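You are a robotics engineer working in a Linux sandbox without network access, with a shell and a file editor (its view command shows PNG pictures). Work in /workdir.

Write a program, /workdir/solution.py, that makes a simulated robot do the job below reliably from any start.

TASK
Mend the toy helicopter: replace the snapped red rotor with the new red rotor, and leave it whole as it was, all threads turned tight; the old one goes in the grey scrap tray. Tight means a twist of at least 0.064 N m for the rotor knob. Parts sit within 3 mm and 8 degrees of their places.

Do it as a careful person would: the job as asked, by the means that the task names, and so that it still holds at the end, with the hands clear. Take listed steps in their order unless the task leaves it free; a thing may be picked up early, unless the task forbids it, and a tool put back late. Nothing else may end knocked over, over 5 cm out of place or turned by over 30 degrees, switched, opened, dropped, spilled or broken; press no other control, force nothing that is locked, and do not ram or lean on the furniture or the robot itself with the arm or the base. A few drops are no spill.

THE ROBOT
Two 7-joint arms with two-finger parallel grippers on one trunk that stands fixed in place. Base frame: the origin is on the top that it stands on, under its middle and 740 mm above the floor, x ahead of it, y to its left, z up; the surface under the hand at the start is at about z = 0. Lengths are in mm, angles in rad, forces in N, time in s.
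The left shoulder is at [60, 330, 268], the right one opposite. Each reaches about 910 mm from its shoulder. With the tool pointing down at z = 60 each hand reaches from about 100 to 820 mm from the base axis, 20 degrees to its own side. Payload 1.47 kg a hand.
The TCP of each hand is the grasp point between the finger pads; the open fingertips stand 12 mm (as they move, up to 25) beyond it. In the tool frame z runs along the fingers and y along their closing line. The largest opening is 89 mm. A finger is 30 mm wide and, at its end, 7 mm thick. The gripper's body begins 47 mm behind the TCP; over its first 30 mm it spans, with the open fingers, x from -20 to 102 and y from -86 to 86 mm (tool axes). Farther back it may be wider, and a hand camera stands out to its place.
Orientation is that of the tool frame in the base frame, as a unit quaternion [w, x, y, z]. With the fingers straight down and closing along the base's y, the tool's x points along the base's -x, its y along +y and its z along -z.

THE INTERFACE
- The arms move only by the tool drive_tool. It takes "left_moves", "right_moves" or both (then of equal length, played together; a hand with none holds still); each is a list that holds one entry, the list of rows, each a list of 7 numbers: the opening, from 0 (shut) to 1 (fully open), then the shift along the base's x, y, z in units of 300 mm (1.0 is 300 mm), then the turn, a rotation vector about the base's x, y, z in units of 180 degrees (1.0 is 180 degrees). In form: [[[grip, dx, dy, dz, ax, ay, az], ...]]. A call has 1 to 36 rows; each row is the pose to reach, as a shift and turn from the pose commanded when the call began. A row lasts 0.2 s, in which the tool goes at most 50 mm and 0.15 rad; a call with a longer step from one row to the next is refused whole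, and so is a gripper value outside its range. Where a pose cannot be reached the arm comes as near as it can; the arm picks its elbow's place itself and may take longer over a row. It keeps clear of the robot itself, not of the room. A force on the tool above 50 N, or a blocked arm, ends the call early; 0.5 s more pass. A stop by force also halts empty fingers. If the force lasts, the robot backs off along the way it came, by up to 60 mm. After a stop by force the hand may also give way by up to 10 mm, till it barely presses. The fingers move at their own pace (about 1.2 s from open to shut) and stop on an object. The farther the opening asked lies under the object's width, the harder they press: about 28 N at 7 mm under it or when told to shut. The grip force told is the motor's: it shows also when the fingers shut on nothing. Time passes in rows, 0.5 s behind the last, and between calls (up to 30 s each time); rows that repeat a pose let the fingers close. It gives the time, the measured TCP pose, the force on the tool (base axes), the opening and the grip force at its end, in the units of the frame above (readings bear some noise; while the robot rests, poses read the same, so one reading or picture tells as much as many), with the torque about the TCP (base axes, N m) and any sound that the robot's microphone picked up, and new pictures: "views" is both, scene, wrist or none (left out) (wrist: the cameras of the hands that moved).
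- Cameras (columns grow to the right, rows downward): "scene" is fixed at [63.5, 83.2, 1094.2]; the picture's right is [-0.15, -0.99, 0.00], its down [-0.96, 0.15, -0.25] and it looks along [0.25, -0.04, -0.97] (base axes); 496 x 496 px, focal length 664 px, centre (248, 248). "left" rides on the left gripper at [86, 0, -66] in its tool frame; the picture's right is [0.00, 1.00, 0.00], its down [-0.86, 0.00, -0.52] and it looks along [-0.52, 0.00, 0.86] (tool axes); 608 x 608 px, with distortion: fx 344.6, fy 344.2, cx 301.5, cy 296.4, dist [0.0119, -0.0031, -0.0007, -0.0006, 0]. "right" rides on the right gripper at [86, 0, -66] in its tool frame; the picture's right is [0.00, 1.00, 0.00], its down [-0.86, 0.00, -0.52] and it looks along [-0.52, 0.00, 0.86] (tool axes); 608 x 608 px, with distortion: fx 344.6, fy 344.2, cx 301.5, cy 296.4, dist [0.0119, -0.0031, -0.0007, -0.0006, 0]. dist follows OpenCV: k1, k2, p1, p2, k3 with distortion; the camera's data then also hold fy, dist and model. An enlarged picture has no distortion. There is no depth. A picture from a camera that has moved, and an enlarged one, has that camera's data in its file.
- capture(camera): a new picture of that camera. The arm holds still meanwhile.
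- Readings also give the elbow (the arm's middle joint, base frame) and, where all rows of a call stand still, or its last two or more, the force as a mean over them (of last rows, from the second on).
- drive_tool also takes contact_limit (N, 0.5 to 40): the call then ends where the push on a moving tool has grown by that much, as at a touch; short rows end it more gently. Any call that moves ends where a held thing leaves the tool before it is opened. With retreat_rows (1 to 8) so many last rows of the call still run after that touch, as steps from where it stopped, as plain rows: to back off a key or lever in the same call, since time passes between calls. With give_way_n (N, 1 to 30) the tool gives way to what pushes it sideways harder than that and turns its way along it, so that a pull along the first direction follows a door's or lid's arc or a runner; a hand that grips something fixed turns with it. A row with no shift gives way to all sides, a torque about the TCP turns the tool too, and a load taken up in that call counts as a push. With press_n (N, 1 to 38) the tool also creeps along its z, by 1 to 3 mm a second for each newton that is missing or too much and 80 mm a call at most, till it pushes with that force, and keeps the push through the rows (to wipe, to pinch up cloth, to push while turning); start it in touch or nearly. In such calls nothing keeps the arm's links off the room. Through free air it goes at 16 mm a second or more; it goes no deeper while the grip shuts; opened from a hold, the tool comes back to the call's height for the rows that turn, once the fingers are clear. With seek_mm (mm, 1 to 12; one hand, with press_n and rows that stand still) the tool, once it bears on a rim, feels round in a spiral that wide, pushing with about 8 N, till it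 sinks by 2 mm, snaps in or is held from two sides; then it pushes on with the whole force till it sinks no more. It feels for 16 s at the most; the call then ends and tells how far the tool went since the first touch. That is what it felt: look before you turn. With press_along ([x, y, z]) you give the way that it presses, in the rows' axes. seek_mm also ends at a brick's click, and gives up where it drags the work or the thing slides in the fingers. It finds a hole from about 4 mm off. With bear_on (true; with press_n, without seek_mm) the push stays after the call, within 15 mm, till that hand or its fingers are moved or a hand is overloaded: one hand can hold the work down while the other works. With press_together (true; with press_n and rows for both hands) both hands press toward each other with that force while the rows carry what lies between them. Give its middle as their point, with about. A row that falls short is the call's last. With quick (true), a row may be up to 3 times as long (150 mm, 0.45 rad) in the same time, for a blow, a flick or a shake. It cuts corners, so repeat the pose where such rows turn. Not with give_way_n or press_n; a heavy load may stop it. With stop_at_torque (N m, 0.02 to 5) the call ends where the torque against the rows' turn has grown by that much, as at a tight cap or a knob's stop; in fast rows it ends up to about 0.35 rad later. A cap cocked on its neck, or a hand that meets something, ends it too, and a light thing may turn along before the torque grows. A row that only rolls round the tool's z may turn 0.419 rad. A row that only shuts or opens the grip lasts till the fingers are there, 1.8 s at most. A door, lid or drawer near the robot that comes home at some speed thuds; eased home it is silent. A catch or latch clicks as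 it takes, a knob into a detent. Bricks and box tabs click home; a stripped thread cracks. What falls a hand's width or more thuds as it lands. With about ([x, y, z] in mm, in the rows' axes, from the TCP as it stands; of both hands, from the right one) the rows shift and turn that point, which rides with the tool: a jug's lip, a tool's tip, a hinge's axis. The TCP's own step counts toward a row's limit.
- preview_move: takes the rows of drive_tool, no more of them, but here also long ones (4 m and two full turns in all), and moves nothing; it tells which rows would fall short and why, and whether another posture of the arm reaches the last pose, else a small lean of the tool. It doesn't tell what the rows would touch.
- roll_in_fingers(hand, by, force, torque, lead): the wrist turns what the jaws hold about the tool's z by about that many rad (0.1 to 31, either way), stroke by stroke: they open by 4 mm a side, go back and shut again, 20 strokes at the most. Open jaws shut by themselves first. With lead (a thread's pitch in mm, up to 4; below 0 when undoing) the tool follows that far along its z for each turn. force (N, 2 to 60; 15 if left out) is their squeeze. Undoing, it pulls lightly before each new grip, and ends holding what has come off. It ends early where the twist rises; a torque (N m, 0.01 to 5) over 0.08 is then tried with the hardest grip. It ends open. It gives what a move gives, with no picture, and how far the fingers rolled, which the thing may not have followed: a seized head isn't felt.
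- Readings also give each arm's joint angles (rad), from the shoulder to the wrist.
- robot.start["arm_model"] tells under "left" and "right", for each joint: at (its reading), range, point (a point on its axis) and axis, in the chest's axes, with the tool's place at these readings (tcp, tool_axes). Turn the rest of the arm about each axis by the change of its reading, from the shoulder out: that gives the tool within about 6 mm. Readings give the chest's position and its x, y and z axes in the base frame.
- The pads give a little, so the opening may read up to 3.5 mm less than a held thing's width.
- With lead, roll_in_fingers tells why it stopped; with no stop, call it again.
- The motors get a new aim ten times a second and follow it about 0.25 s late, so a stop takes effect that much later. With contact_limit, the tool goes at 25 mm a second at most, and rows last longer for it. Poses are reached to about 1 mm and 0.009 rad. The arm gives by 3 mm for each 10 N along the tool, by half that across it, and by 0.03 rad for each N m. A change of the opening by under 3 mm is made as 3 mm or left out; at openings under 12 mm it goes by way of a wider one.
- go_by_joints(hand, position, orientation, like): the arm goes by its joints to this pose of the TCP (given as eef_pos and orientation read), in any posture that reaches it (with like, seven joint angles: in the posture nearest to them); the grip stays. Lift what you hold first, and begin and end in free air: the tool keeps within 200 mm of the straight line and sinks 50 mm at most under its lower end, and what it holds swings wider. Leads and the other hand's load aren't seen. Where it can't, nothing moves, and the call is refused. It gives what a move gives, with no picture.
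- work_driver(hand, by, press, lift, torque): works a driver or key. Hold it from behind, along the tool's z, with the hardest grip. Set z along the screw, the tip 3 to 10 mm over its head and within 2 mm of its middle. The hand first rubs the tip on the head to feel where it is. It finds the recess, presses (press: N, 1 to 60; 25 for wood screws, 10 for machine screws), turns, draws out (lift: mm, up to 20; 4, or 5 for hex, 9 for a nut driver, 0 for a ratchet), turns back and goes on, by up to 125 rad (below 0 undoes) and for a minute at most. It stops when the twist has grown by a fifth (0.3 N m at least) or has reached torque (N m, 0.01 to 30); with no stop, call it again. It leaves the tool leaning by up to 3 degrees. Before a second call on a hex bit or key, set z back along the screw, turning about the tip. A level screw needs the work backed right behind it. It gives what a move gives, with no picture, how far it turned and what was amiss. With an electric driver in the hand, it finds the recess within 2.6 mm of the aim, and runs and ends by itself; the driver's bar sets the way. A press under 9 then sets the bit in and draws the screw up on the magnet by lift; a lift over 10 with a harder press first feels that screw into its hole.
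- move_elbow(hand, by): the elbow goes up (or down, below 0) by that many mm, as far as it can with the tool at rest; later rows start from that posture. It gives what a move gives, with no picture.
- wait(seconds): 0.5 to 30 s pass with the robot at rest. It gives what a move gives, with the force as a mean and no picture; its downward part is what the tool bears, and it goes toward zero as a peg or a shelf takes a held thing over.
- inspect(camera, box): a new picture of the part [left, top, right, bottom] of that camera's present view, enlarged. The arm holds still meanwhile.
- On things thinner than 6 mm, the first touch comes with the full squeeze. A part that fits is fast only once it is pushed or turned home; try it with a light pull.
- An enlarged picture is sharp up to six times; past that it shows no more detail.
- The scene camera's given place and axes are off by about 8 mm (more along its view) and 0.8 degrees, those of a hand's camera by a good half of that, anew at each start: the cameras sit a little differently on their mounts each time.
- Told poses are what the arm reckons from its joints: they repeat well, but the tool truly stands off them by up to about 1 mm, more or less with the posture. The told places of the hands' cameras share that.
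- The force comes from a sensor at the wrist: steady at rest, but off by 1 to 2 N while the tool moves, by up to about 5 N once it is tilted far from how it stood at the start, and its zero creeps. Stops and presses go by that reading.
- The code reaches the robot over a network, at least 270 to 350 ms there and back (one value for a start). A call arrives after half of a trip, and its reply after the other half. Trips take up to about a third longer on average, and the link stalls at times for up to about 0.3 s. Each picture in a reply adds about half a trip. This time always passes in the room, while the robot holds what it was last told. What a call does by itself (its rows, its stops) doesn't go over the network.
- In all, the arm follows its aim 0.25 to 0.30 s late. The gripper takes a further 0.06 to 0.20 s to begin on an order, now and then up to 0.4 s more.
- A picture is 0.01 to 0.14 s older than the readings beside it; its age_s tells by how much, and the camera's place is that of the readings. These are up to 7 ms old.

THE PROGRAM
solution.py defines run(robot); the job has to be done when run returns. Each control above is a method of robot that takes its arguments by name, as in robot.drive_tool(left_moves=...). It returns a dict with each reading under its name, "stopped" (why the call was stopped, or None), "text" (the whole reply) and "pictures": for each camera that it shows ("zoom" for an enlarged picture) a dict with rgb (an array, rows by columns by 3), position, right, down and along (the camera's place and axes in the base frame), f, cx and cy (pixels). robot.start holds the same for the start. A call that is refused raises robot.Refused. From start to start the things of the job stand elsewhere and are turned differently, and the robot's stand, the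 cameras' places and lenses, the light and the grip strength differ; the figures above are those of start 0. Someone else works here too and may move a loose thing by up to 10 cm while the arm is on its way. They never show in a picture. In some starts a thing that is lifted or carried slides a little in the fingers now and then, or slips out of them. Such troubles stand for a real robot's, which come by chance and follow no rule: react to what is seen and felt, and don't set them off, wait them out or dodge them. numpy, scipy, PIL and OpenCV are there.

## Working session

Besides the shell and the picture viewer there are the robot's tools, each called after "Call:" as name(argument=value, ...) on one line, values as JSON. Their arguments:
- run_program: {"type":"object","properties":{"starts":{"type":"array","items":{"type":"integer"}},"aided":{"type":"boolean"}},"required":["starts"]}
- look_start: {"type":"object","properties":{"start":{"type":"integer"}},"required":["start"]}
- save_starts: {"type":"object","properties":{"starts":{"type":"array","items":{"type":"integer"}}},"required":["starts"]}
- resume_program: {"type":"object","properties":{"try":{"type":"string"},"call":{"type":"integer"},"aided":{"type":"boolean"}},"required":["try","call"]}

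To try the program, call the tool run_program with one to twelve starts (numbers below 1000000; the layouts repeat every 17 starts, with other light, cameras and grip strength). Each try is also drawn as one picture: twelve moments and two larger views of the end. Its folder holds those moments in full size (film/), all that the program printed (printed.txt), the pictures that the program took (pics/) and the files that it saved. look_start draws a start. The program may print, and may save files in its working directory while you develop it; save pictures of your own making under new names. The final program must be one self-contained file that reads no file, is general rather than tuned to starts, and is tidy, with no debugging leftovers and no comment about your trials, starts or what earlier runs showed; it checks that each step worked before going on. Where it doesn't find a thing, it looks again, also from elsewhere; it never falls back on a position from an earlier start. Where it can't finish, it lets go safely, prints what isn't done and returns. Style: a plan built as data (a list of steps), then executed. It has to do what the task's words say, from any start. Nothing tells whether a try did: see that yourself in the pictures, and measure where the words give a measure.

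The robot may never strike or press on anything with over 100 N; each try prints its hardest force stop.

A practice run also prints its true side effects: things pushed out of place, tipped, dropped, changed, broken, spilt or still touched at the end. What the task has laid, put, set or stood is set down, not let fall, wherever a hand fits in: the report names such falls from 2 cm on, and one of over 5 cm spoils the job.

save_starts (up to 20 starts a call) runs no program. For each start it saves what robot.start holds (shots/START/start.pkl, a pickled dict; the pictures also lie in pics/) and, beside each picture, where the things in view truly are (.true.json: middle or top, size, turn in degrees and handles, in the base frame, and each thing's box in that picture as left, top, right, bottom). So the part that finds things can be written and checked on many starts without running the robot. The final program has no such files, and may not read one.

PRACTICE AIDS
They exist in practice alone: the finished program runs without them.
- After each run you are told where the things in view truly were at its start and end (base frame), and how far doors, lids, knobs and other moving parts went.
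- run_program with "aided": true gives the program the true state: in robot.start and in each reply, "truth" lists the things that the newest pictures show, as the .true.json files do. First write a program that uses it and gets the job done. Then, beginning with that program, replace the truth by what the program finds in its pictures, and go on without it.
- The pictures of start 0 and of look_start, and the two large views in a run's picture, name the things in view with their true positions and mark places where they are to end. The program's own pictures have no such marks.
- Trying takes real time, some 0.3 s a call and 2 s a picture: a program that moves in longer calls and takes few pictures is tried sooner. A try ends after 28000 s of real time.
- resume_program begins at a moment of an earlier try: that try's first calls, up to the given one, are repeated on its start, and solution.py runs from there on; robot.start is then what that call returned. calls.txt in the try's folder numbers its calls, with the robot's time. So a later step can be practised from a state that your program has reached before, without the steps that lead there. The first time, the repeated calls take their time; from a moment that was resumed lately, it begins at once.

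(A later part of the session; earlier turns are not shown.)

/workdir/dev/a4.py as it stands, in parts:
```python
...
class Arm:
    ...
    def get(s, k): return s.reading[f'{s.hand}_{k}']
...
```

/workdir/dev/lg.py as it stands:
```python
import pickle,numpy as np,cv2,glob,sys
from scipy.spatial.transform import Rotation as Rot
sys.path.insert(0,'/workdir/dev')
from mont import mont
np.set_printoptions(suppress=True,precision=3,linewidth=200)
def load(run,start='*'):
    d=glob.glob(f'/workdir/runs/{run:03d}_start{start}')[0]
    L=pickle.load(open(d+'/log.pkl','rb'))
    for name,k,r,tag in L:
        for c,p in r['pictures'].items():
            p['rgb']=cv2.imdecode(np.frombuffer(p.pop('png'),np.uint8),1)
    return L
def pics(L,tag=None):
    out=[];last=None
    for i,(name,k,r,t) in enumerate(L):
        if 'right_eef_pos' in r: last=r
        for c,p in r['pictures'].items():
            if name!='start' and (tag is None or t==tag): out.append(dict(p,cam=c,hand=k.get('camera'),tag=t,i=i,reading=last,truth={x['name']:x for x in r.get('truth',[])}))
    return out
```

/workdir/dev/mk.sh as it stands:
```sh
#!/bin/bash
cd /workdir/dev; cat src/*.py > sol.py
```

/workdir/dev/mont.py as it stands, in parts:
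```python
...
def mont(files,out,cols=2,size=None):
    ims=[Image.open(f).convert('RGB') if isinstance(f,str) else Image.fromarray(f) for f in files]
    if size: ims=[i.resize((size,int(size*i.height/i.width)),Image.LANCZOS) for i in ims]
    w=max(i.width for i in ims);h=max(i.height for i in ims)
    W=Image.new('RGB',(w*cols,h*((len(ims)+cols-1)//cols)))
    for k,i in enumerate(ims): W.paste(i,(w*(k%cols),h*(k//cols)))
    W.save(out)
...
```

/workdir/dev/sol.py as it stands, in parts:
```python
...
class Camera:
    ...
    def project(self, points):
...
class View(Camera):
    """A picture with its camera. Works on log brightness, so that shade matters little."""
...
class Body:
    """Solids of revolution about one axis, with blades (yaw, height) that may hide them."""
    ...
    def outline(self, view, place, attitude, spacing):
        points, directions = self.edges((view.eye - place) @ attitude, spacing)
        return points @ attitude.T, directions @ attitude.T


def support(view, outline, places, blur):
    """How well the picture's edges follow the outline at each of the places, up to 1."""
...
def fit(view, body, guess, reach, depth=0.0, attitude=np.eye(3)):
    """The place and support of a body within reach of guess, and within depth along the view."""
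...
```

```bash
cd /workdir/dev; sed -n '/^def run/,$p' a2.py | tail -n +12; echo -----; sed -n '/^def run/,$p' a3.py | tail -n +12; echo; echo ----; cat v6.py; ls /workdir/runs; cat mont.py
```

```text
        robot.tag = ''
    upd(robot.start)
    robot.start.update(robot.wait(seconds=0.5)); robot.start.setdefault('arm_model', {'left': {'point': [[60, 330]]}, 'right': {'point': [[60, -330]]}})
    R, L = Arm(robot, 'right'), Arm(robot, 'left')
    R.opening = 0
    upd(robot.start)
    M = np.array([357.3, 120.5, 0])
    TIP = 25.2
    def setdown(arm, p, name):
        arm.go(p + [0, 0, 6]); f0 = arm.get('ft_force')[2]
        for d in (0, -1.5, -3, -4.5):
            arm.go(p + [0, 0, d], free=False, hold=2); arm.show('set')
            if arm.get('ft_force')[2] - f0 > 1.2: break
        z = arm.pos()[2]
        arm.go([p[0], p[1], z], free=False); arm.go(opening=45); look(arm, 'set_' + name, [p[0], p[1], z - 18], 80)
        arm.go([p[0], p[1], z + 35]); look(arm, 'table_' + name, [p[0], p[1], z - 18], 70)
        return np.array([p[0], p[1], z])
    def pull(arm, name, zb, yaw):
        arm.go(M + [0, 0, 190], yaw=yaw, opening=45)
        arm.go(M + [0, 0, 155]); look(arm, 'stack_' + name, M + [0, 0, zb + 15], 70)
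        arm.go(M + [0, 0, zb + 2 + TIP]); look(arm, 'pre_' + name, M + [0, 0, zb + 10], 80)
        arm.go(opening=0); arm.show('shut')
        arm.go(M + [0, 0, 121 + 20 + 2 + TIP], step=15); arm.show('pulled'); look(arm, 'held_' + name, M + [0, 0, 130], 100)
        if name != 'spacer':
            arm.go(arm.p + arm.R @ [0, 22, 0]); look(arm, 'heldside_' + name, M + [0, 0, 130], 110)
        tr('toy helicopter', 'yellow rotor', 'rotor spacer', 'snapped red rotor')
    R.go([357, 120, 190]); R.go([240, -40, 190], yaw=D(60))
    PK = setdown(R, np.array([240, -40, 144.3 - 117.3]), 'knob')
    R.go([240, -40, 190])
    pull(R, 'yellow', 96, D(60))
    R.go([200, -150, 190], yaw=D(90))
    PY = setdown(R, np.array([200, -150, 2 + TIP]), 'yellow')
    R.go([200, -150, 190])
    pull(R, 'spacer', 80, D(63))
    R.go([240, 30, 190], yaw=D(60))
    PS = setdown(R, np.array([240, 30, 2 + TIP]), 'spacer')
    R.go([240, 30, 200]); R.go([250, -150, 250]); look(R, 'parked')
    L.go([357, 200, 250], yaw=D(-27))
    pull(L, 'old', 66, D(-27))
    L.go([338, 392, 190], yaw=D(-108 + 180))
    setdown(L, np.array([338, 392, 4 + 2 + TIP]), 'old')
    L.go([338, 392, 200]); L.go([340, 440, 350], yaw=0); look(L, 'scrap')
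    for yaw in (153, 63):
        R.go(M + [0, 0, 200], yaw=D(yaw))
        R.go(M + [0, 0, 160]); look(R, 'bare', M + [0, 0, 95], 80)
    R.go(M + [0, 0, 200])
-----
        robot.tag = ''
    upd(robot.start)
    robot.start.update(robot.wait(seconds=0.5)); robot.start.setdefault('arm_model', {'left': {'point': [[60, 330]]}, 'right': {'point': [[60, -330]]}})
    R, L = Arm(robot, 'right'), Arm(robot, 'left')
    R.opening = 45
    upd(robot.start)
    M = np.array([357.3, 120.5, 0])
    TIP = 25.2
    def setdown(arm, p, name):
        arm.go(p + [0, 0, 6]); f0 = arm.get('ft_force')[2]
        for d in (0, -1.5, -3, -4.5):
            arm.go(p + [0, 0, d], free=False, hold=2); arm.show('set')
            if arm.get('ft_force')[2] - f0 > 1.2: break
        z = arm.pos()[2]
        arm.go([p[0], p[1], z], free=False); arm.go(opening=45); look(arm, 'set_' + name, [p[0], p[1], z - 18], 80)
        arm.go([p[0], p[1], z + 35]); look(arm, 'table_' + name, [p[0], p[1], z - 18], 70)
        return np.array([p[0], p[1], z])
    def pull(arm, name, zb, yaw):
        arm.go(M + [0, 0, 190], yaw=yaw, opening=45)
        arm.go(M + [0, 0, 155]); look(arm, 'stack_' + name, M + [0, 0, zb + 15], 70)
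        arm.go(M + [0, 0, zb + 2 + TIP]); look(arm, 'pre_' + name, M + [0, 0, zb + 10], 80)
        arm.go(opening=0); arm.show('shut')
        arm.go(M + [0, 0, 121 + 20 + 2 + TIP], step=15); arm.show('pulled'); look(arm, 'held_' + name, M + [0, 0, 130], 100)
        if name != 'spacer':
            arm.go(arm.p + arm.R @ [0, 22, 0]); look(arm, 'heldside_' + name, M + [0, 0, 130], 110)
        tr('toy helicopter', 'yellow rotor', 'rotor spacer', 'snapped red rotor')

    def pick(name, p, zb, yaw):
        R.go([R.p[0], R.p[1], 200]); R.go([p[0], p[1], 200], yaw=yaw, opening=45)
        R.go([p[0], p[1], zb + 70]); look(R, 'near_' + name, [p[0], p[1], zb + 10], 60)
        c = T[name]['centre']; p = np.array([c[0], c[1], zb + 2 + TIP])
        R.go(p); R.go(opening=0); R.show('shut'); look(R, 'shut_' + name, p - [0, 0, 18], 80)
        R.go([p[0], p[1], 165]); R.go(M + [0, 0, 165], yaw=yaw)
    def fit(name, zb, yaw, offs):
        R.go(M + [0, 0, 160], yaw=yaw); look(R, 'over_' + name, M + [0, 0, 138], 90); tr(name, 'toy helicopter')
        for off in offs:
            o = frame(yaw) @ np.array([off[0], off[1], 0])
            R.go(M + o + [0, 0, 121.2 + 27.2 + 4], hold=2); R.show('above %s' % (off,))
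            for d in (0, 2, 4, 6, 8):
                R.go(M + o + [0, 0, 121.2 + 27.2 - d], free=False, hold=2); R.show('d%d' % d)
            look(R, 'in_' + name); tr(name, 'toy helicopter')
            if off != offs[-1]: R.go(M + o + [0, 0, 160], step=8)
        R.go(M + [0, 0, zb + 27.2 + 4], step=12, free=False, hold=2); R.show('near')
        f0 = R.get('ft_force')[2]
        for d in (0, -1.5, -3, -4.5):
            R.go(M + [0, 0, zb + 27.2 + d], free=False, hold=2); R.show('set')
            if R.get('ft_force')[2] - f0 > 1.5: break
        R.go([M[0], M[1], R.pos()[2]], free=False); R.go(opening=45); R.go(M + [0, 0, 160]); look(R, 'on_' + name, M + [0, 0, zb + 15], 70); tr(name, 'toy helicopter')
    pick('new red rotor', [384, -108], 4, D(107))
    fit('new red rotor', 66, D(153), [(0, 0)])
    pick('rotor spacer', [240, 30], 0, D(60))
    fit('rotor spacer', 80, D(63), [(3, 0), (2, 0), (0, 0)])
    pick('yellow rotor', [200, -150], 0, D(90))
    fit('yellow rotor', 96, D(61), [(0, 0)])
    pick('rotor knob', [240, -40], 0, D(60))
    R.go(M + [0, 0, 160], yaw=D(106)); look(R, 'over_knob', M + [0, 0, 138], 90); tr('rotor knob', 'toy helicopter', 'yellow rotor', 'new red rotor')

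----
from lg import *
from sol import *
M=pickle.load(open('/tmp/m14.pkl','rb'))
V=[]
for s in range(9):
    P=pics(load(14,s))
    for a,p in zip(P,P[1:]):
        if p['tag']=='knob_near' and p['cam']=='zoom' and len(V)<100:
            v=View(p,M[s]); x,q=fit(v,Body([KNOB]),at_height(a['truth']['rotor knob']['centre'],111),4,2); V.append((v,x)); v.cache.clear()
V=V[::2]
def prof(g): return [(0,g[4]),(g[0]-g[3],g[4]),(g[0],g[4]+g[3]),(g[0],15-g[1]),(g[2],15),(0,15)]
def total(g,X):
    return np.mean([support(v,Body([prof(g)]).outline(v,x,np.eye(3),.6),x[None],.12)[0] for (v,_),x in zip(V,X)])
g=np.array([14.1,2,12.8,0.01,0.])
X=[x for v,x in V]
for it in range(3):
    for k in range(5):
        cand=[g+np.eye(5)[k]*d for d in np.arange(-.6,.61,.1)]
        if k==3: cand=[c for c in cand if c[3]>0]
        sc=[total(c,X) for c in cand]; g=cand[int(np.argmax(sc))]
    X=[fit(v,Body([prof(g)]),at_height(x,111),1.6,0)[0] for v,x in V]
    print(g,max(sc))
print(np.array([fit(v,Body([prof(g)]),at_height(x,111),1.6,2)[0][2]-111 for v,x in V]))
ims=[]
for (v,_),x in list(zip(V,X))[:6]:
    im=v.data['rgb'].copy()
    for u,w in v.project(x+Body([prof(g)]).outline(v,x,np.eye(3),1.5)[0]): cv2.circle(im,(int(u*16),int(w*16)),14,(0,255,255),-1,cv2.LINE_AA,4)
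    ims.append(im)
mont(ims,'/tmp/a.png',3)
002_start1
003_start16
004_start16
005_start16
006_start16
007_start16
008_start16
009_start16
010_start16
011_start16
012_start16
013_start16
014_start0
014_start1
014_start2
014_start3
014_start4
014_start5
014_start6
014_start7
014_start8
import sys
from PIL import Image
def mont(files,out,cols=2,size=None):
    ims=[Image.open(f).convert('RGB') if isinstance(f,str) else Image.fromarray(f) for f in files]
    if size: ims=[i.resize((size,int(size*i.height/i.width)),Image.LANCZOS) for i in ims]
    w=max(i.width for i in ims);h=max(i.height for i in ims)
    W=Image.new('RGB',(w*cols,h*((len(ims)+cols-1)//cols)))
    for k,i in enumerate(ims): W.paste(i,(w*(k%cols),h*(k//cols)))
    W.save(out)
if __name__=='__main__':
    mont(sys.argv[4:],sys.argv[1],int(sys.argv[2]),int(sys.argv[3]) or None)
```

View /workdir/start0/pics/000_scene.png

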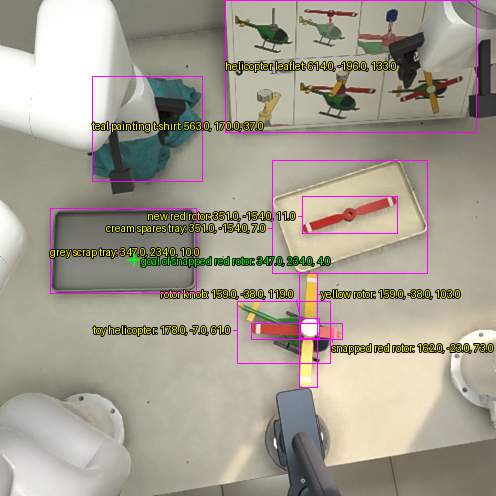

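```bash
cd /workdir/dev; sed -i 's/^KNOB = .*/KNOB = [(0, 0.4), (14.1, 0.4), (14.1, 12.5), (12.7, 15), (0, 15)]/' src/10_head.py; ./mk.sh; python -c "
from lg import *
P=pics(load(11))+pics(load(12))
print([(p['tag'],p['cam']) for p in P])
sel=[p['rgb'] for p in P if p['cam']=='zoom' and p['tag'].startswith(('bare','over_','heldside_y','held_sp','stack_sp'))]
mont(sel,'/tmp/a.png',3,500)
"
```

```text
[('set_knob', 'right'), ('set_knob', 'zoom'), ('table_knob', 'right'), ('table_knob', 'zoom'), ('stack_yellow', 'right'), ('stack_yellow', 'zoom'), ('pre_yellow', 'right'), ('pre_yellow', 'zoom'), ('held_yellow', 'right'), ('held_yellow', 'zoom'), ('heldside_yellow', 'right'), ('heldside_yellow', 'zoom'), ('set_yellow', 'right'), ('set_yellow', 'zoom'), ('table_yellow', 'right'), ('table_yellow', 'zoom'), ('stack_spacer', 'right'), ('stack_spacer', 'zoom'), ('pre_spacer', 'right'), ('pre_spacer', 'zoom'), ('held_spacer', 'right'), ('held_spacer', 'zoom'), ('set_spacer', 'right'), ('set_spacer', 'zoom'), ('table_spacer', 'right'), ('table_spacer', 'zoom'), ('parked', 'right'), ('stack_old', 'left'), ('stack_old', 'zoom'), ('pre_old', 'left'), ('pre_old', 'zoom'), ('held_old', 'left'), ('held_old', 'zoom'), ('heldside_old', 'left'), ('heldside_old', 'zoom'), ('set_old', 'left'), ('set_old', 'zoom'), ('table_old', 'left'), ('table_old', 'zoom'), ('scrap', 'left'), ('bare', 'right'), ('bare', 'zoom'), ('bare', 'right'), ('bare', 'zoom'), ('near_new red rotor', 'right'), ('near_new red rotor', 'zoom'), ('shut_new red rotor', 'right'), ('shut_new red rotor', 'zoom'), ('over_new red rotor', 'right'), ('over_new red rotor', 'zoom'), ('in_new red rotor', 'right'), ('on_new red rotor', 'right'), ('on_new red rotor', 'zoom'), ('near_rotor spacer', 'right'), ('near_rotor spacer', 'zoom'),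 ('shut_rotor spacer', 'right'), ('shut_rotor spacer', 'zoom'), ('over_rotor spacer', 'right'), ('over_rotor spacer', 'zoom'), ('in_rotor spacer', 'right'), ('in_rotor spacer', 'right'), ('in_rotor spacer', 'right'), ('on_rotor spacer', 'right'), ('on_rotor spacer', 'zoom'), ('near_yellow rotor', 'right'), ('near_yellow rotor', 'zoom'), ('shut_yellow rotor', 'right'), ('shut_yellow rotor', 'zoom'), ('over_yellow rotor', 'right'), ('over_yellow rotor', 'zoom'), ('in_yellow rotor', 'right'), ('on_yellow rotor', 'right'), ('on_yellow rotor', 'zoom'), ('near_rotor knob', 'right'), ('near_rotor knob', 'zoom'), ('shut_rotor knob', 'right'), ('shut_rotor knob', 'zoom'), ('over_knob', 'right'), ('over_knob', 'zoom')]
```

View /tmp/a.png

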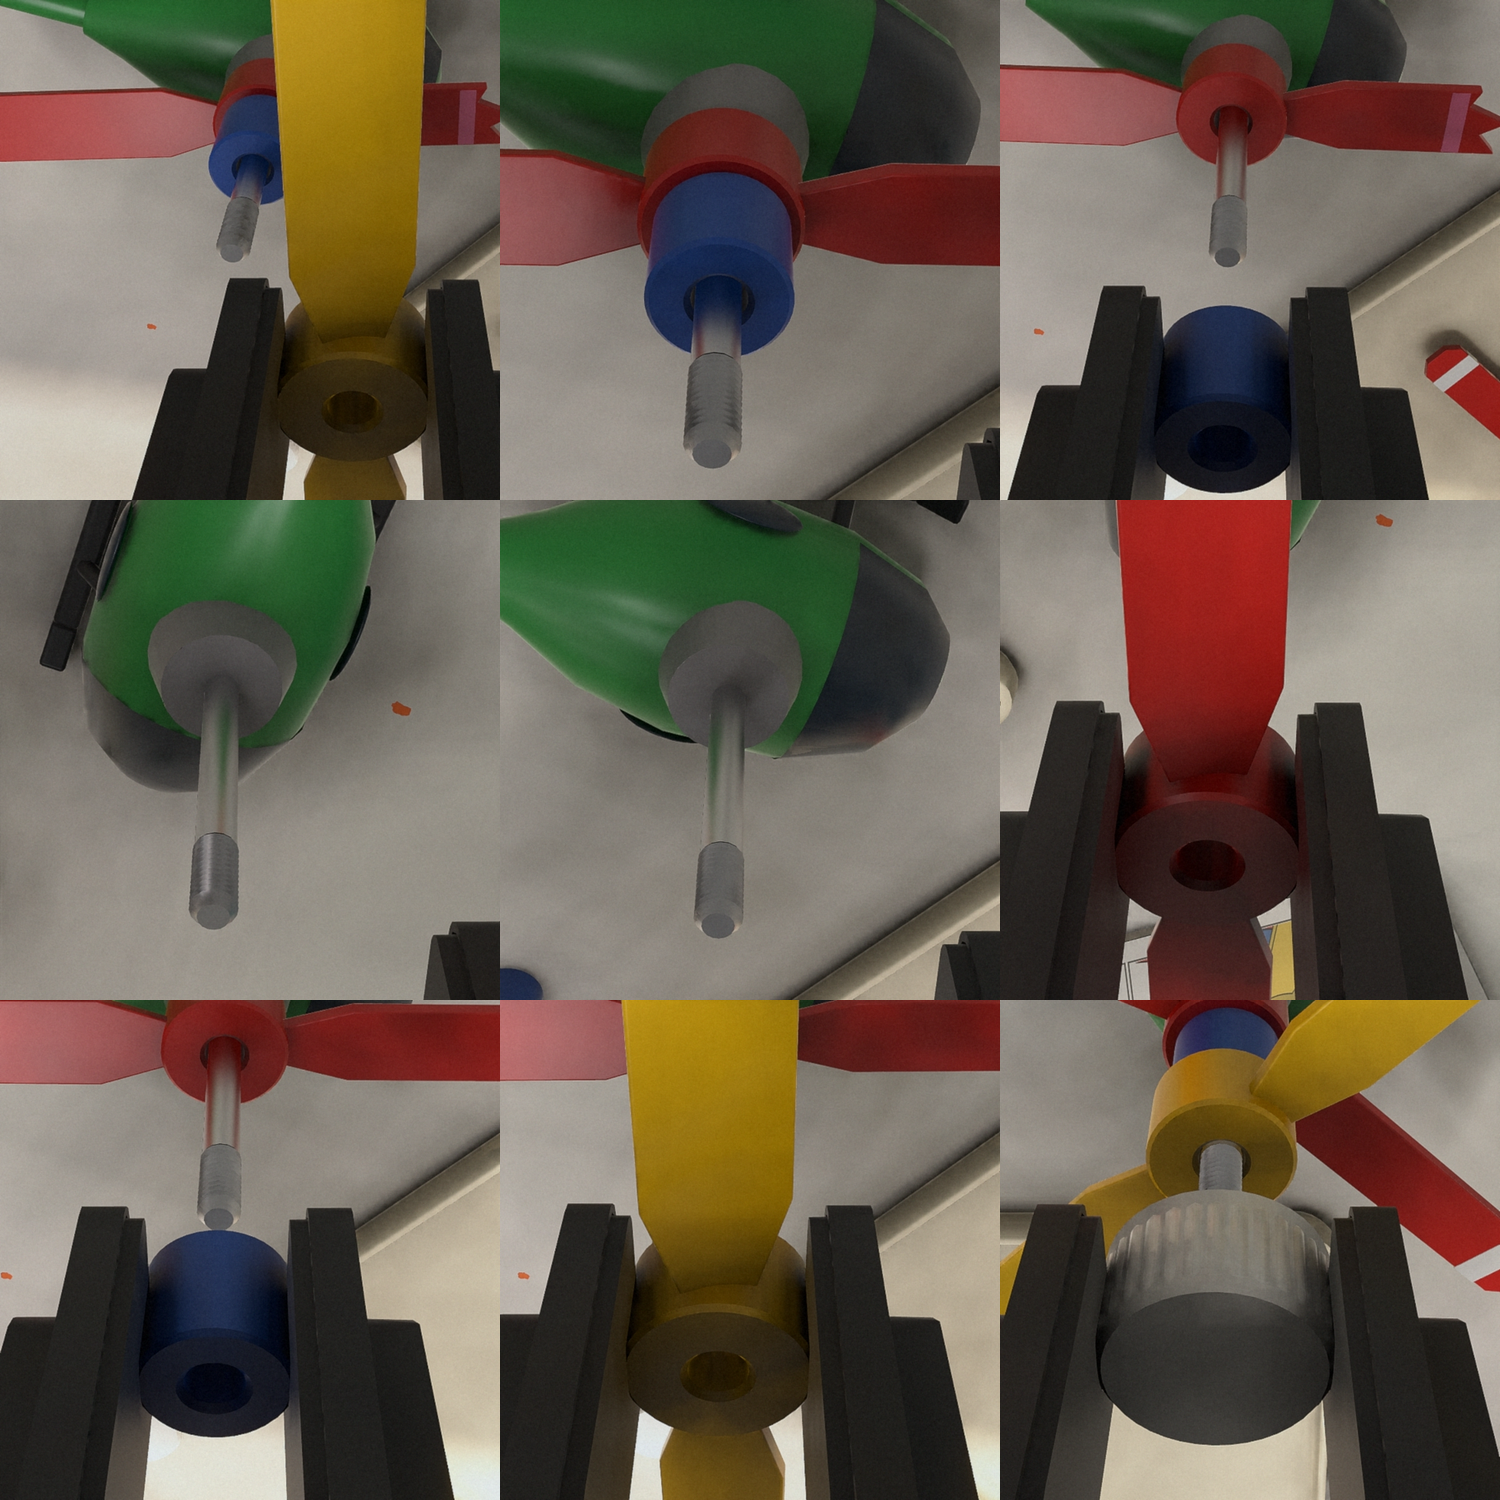

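```bash
cd /workdir/dev; cat > v7.py <<'E'
from lg import *
from sol import *
mount=np.array([3.313,-5.053,4.311,*np.radians([0.221,0.073,-0.485])])
P=pics(load(11))+pics(load(12))
M=np.array([357.3,120.5,0])
V=[View(p,mount) for p in P if p['cam']=='zoom' and p['tag']=='bare']
def prof(g): return [[(0,g[1]),(g[0],g[1]),(g[2],66),(0,66)],[(0,66),(3,66),(3,112),(3.01,112),(3.01,g[5]-g[3]),(g[4],g[5]),(0,g[5])]]
def total(g): return np.mean([support(v,Body(prof(g)).outline(v,M,np.eye(3),.6),M[None],.15)[0] for v in V])
g=np.array([12.5,58,10,1,2,121.2])
for it in range(4):
    for k in range(6):
        cand=[g+np.eye(6)[k]*d*(3 if k<3 else 1) for d in np.arange(-.8,.81,.1)]
        sc=[total(c) for c in cand]; g=cand[int(np.argmax(sc))]
    print(g,max(sc))
ims=[]
for v in V:
    im=v.data['rgb'].copy()
    for u,w in v.project(M+Body(prof(g)).outline(v,M,np.eye(3),1.)[0]): cv2.circle(im,(int(u*16),int(w*16)),14,(0,255,255),-1,cv2.LINE_AA,4)
    ims.append(im)
    print(fit(v,Body(prof(g)),M+[2,-3,0],8))
mont(ims,'/tmp/a.png',2)
E
python v7.py
```

```text
[ 11.9  58.9  10.9   1.6   2.8 121.2] 0.1197335436177161
[ 11.9  58.   10.9   1.6   2.8 121.2] 0.1198393981479075
[ 11.9  58.   10.9   1.6   2.8 121.2] 0.1198393981479075
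[ 11.9  58.   10.9   1.6   2.8 121.2] 0.1198393981479075
(array([355.925, 120.15 ,   0.   ]), np.float64(0.16475453993826306))
(array([357.2 , 120.65,   0.  ]), np.float64(0.15278176528750317))
```

View /tmp/a.png

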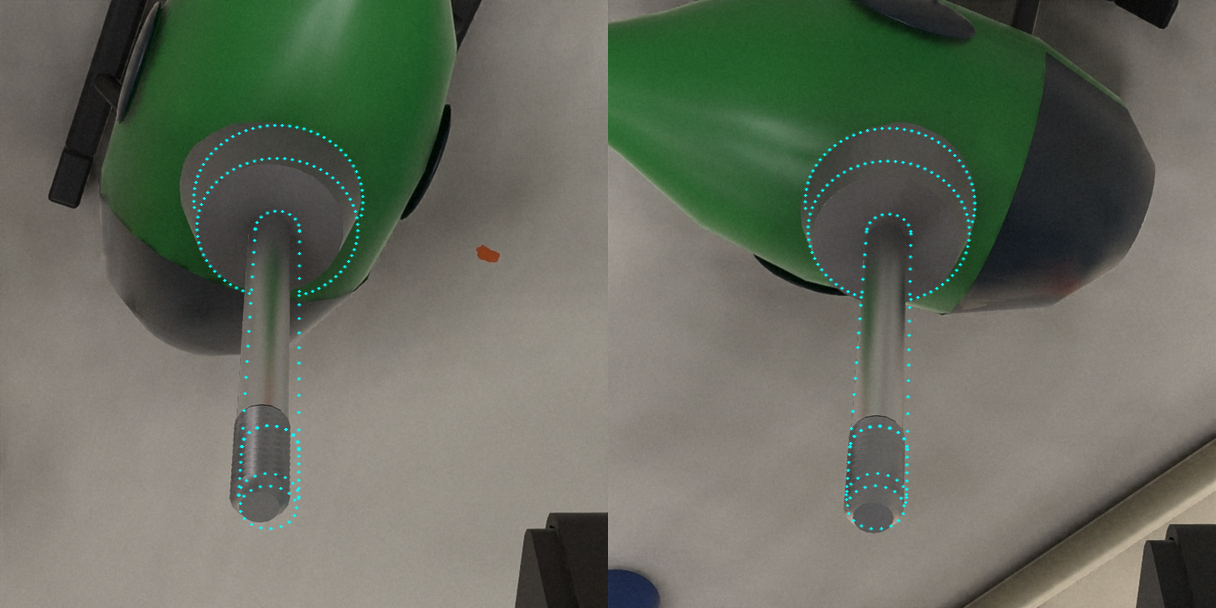

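```bash
cd /workdir/dev; cat > v7.py <<'E'
from lg import *
from sol import *
mount=np.array([3.313,-5.053,4.311,*np.radians([0.221,0.073,-0.485])])
P=pics(load(11))+pics(load(12))
M=np.array([357.3,120.5,0])
V=[View(p,mount) for p in P if p['cam']=='zoom' and p['tag']=='bare']
def prof(g): return [[(0,g[1]),(g[0],g[1]),(g[2],66),(0,66)],[(0,66),(3,66),(3,g[6]),(3,g[5]-g[3]),(g[4],g[5]),(0,g[5])]]
def total(g): return np.mean([support(v,Body(prof(g)).outline(v,x,np.eye(3),.6),x[None],.15)[0] for v,x in zip(V,X)])
g=np.array([13,58,10.5,1,2,121.2,110.5])
for it in range(5):
    X=[fit(v,Body(prof(g)),M,3)[0] for v in V]
    for k in (0,1,2,3,4,6):
        cand=[g+np.eye(7)[k]*d*(2 if k<3 or k==6 else 1) for d in np.arange(-.8,.81,.1)]
        sc=[total(c) for c in cand]; g=cand[int(np.argmax(sc))]
    print(g,max(sc),X)
ims=[]
for v,x in zip(V,X):
    im=v.data['rgb'].copy()
    for u,w in v.project(x+Body(prof(g)).outline(v,x,np.eye(3),1.)[0]): cv2.circle(im,(int(u*16),int(w*16)),14,(0,255,255),-1,cv2.LINE_AA,4)
    ims.append(im)
    print(fit(v,Body(prof(g)),M+[2,-3,0],8))
mont(ims,'/tmp/a.png',2)
E
python v7.py
```

```text
[ 12.4  58.2  10.1   0.9   2.  121.2 109.1] 0.24384867 [array([356.275, 119.9  ,   0.   ]), array([356.55 , 119.675,   0.   ])]
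[ 12.4  58.   10.1   1.4   2.  121.2 108.3] 0.30318904 [array([356.85 , 119.575,   0.   ]), array([356.475, 119.575,   0.   ])]
[ 12.4  58.   10.1   1.6   2.  121.2 108.3] 0.3067157 [array([356.875, 119.575,   0.   ]), array([356.45 , 119.475,   0.   ])]
[ 12.4  58.   10.1   1.6   2.  121.2 108.3] 0.3067157 [array([356.875, 119.575,   0.   ]), array([356.45 , 119.475,   0.   ])]
[ 12.4  58.   10.1   1.6   2.  121.2 108.3] 0.3067157 [array([356.875, 119.575,   0.   ]), array([356.45 , 119.475,   0.   ])]
(array([356.825, 119.575,   0.   ]), np.float32(0.34018984))
(array([356.4  , 119.475,   0.   ]), np.float32(0.27051944))
```

View /tmp/a.png

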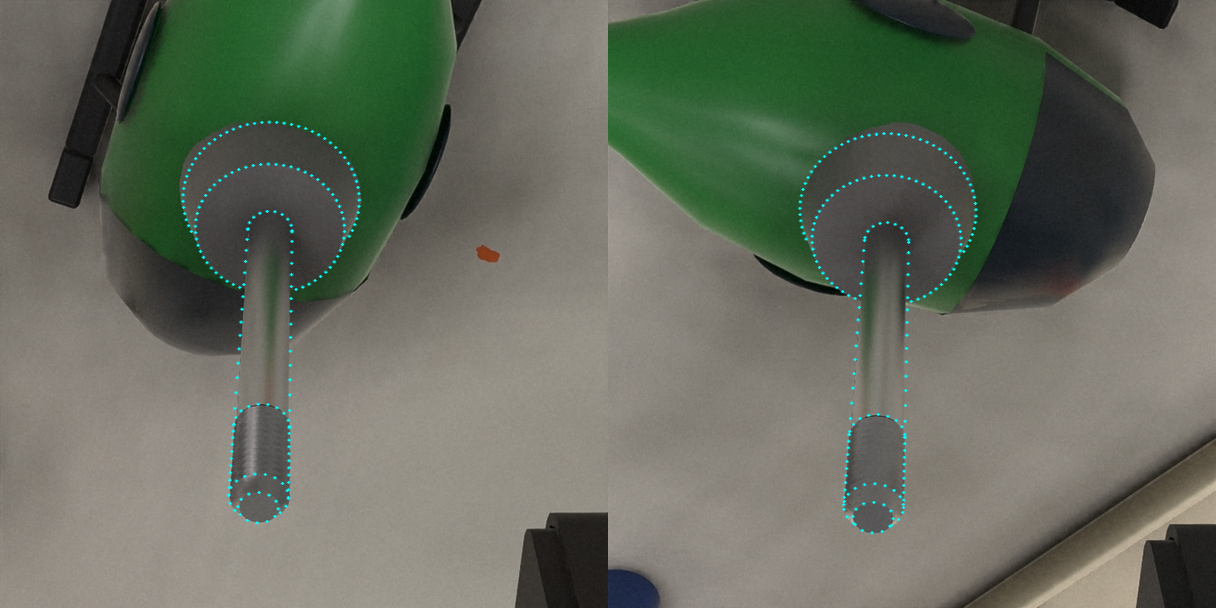

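```bash
cd /workdir/dev; python - <<'E'
import json,glob,math,pickle,numpy as np
for s in range(17):
    T={}
    for f in glob.glob(f'/workdir/shots/{s}/pics/*.true.json'):
        d=json.load(open(f))
        for t in (d if isinstance(d,list) else d.get('things',d)): T[t['name']]=t
    st=pickle.load(open(f'/workdir/shots/{s}/start.pkl','rb'))
    def c(n): 
        t=T.get(n); return None if t is None else (round(t['centre'][0]),round(t['centre'][1]),round(t['yaw']))
    k,n,g=c('rotor knob'),c('new red rotor'),c('grey scrap tray')
    lf=[x for x in T if 'leaflet' in x]; ts=[x for x in T if 'shirt' in x]
    d=lambda a,b: None if a is None or b is None else round(math.hypot(a[0]-b[0],a[1]-b[1]))
    print(s,'mast',k and k[:2],'hy',c('toy helicopter') and c('toy helicopter')[2],'new',n,'grey',g,'leaf',lf and c(lf[0]),'shirt',ts and c(ts[0]),'| m-n',d(k,n),'m-g',d(k,g),'R-g',d((60,-330),g),'L-g',d((60,330),g),'L-m',d((60,330),k),'R-m',d((60,-330),k),'R-n',d((60,-330),n),[x for x in T if x not in lf+ts+['rotor knob','new red rotor','grey scrap tray','toy helicopter','yellow rotor','snapped red rotor','rotor spacer','cream spares tray']])
print(T)
print(st.keys())
E
```

```text
Traceback (most recent call last):
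  File "<stdin>", line 13, in <module>
  File "<stdin>", line 9, in c
KeyError: 'yaw'
```

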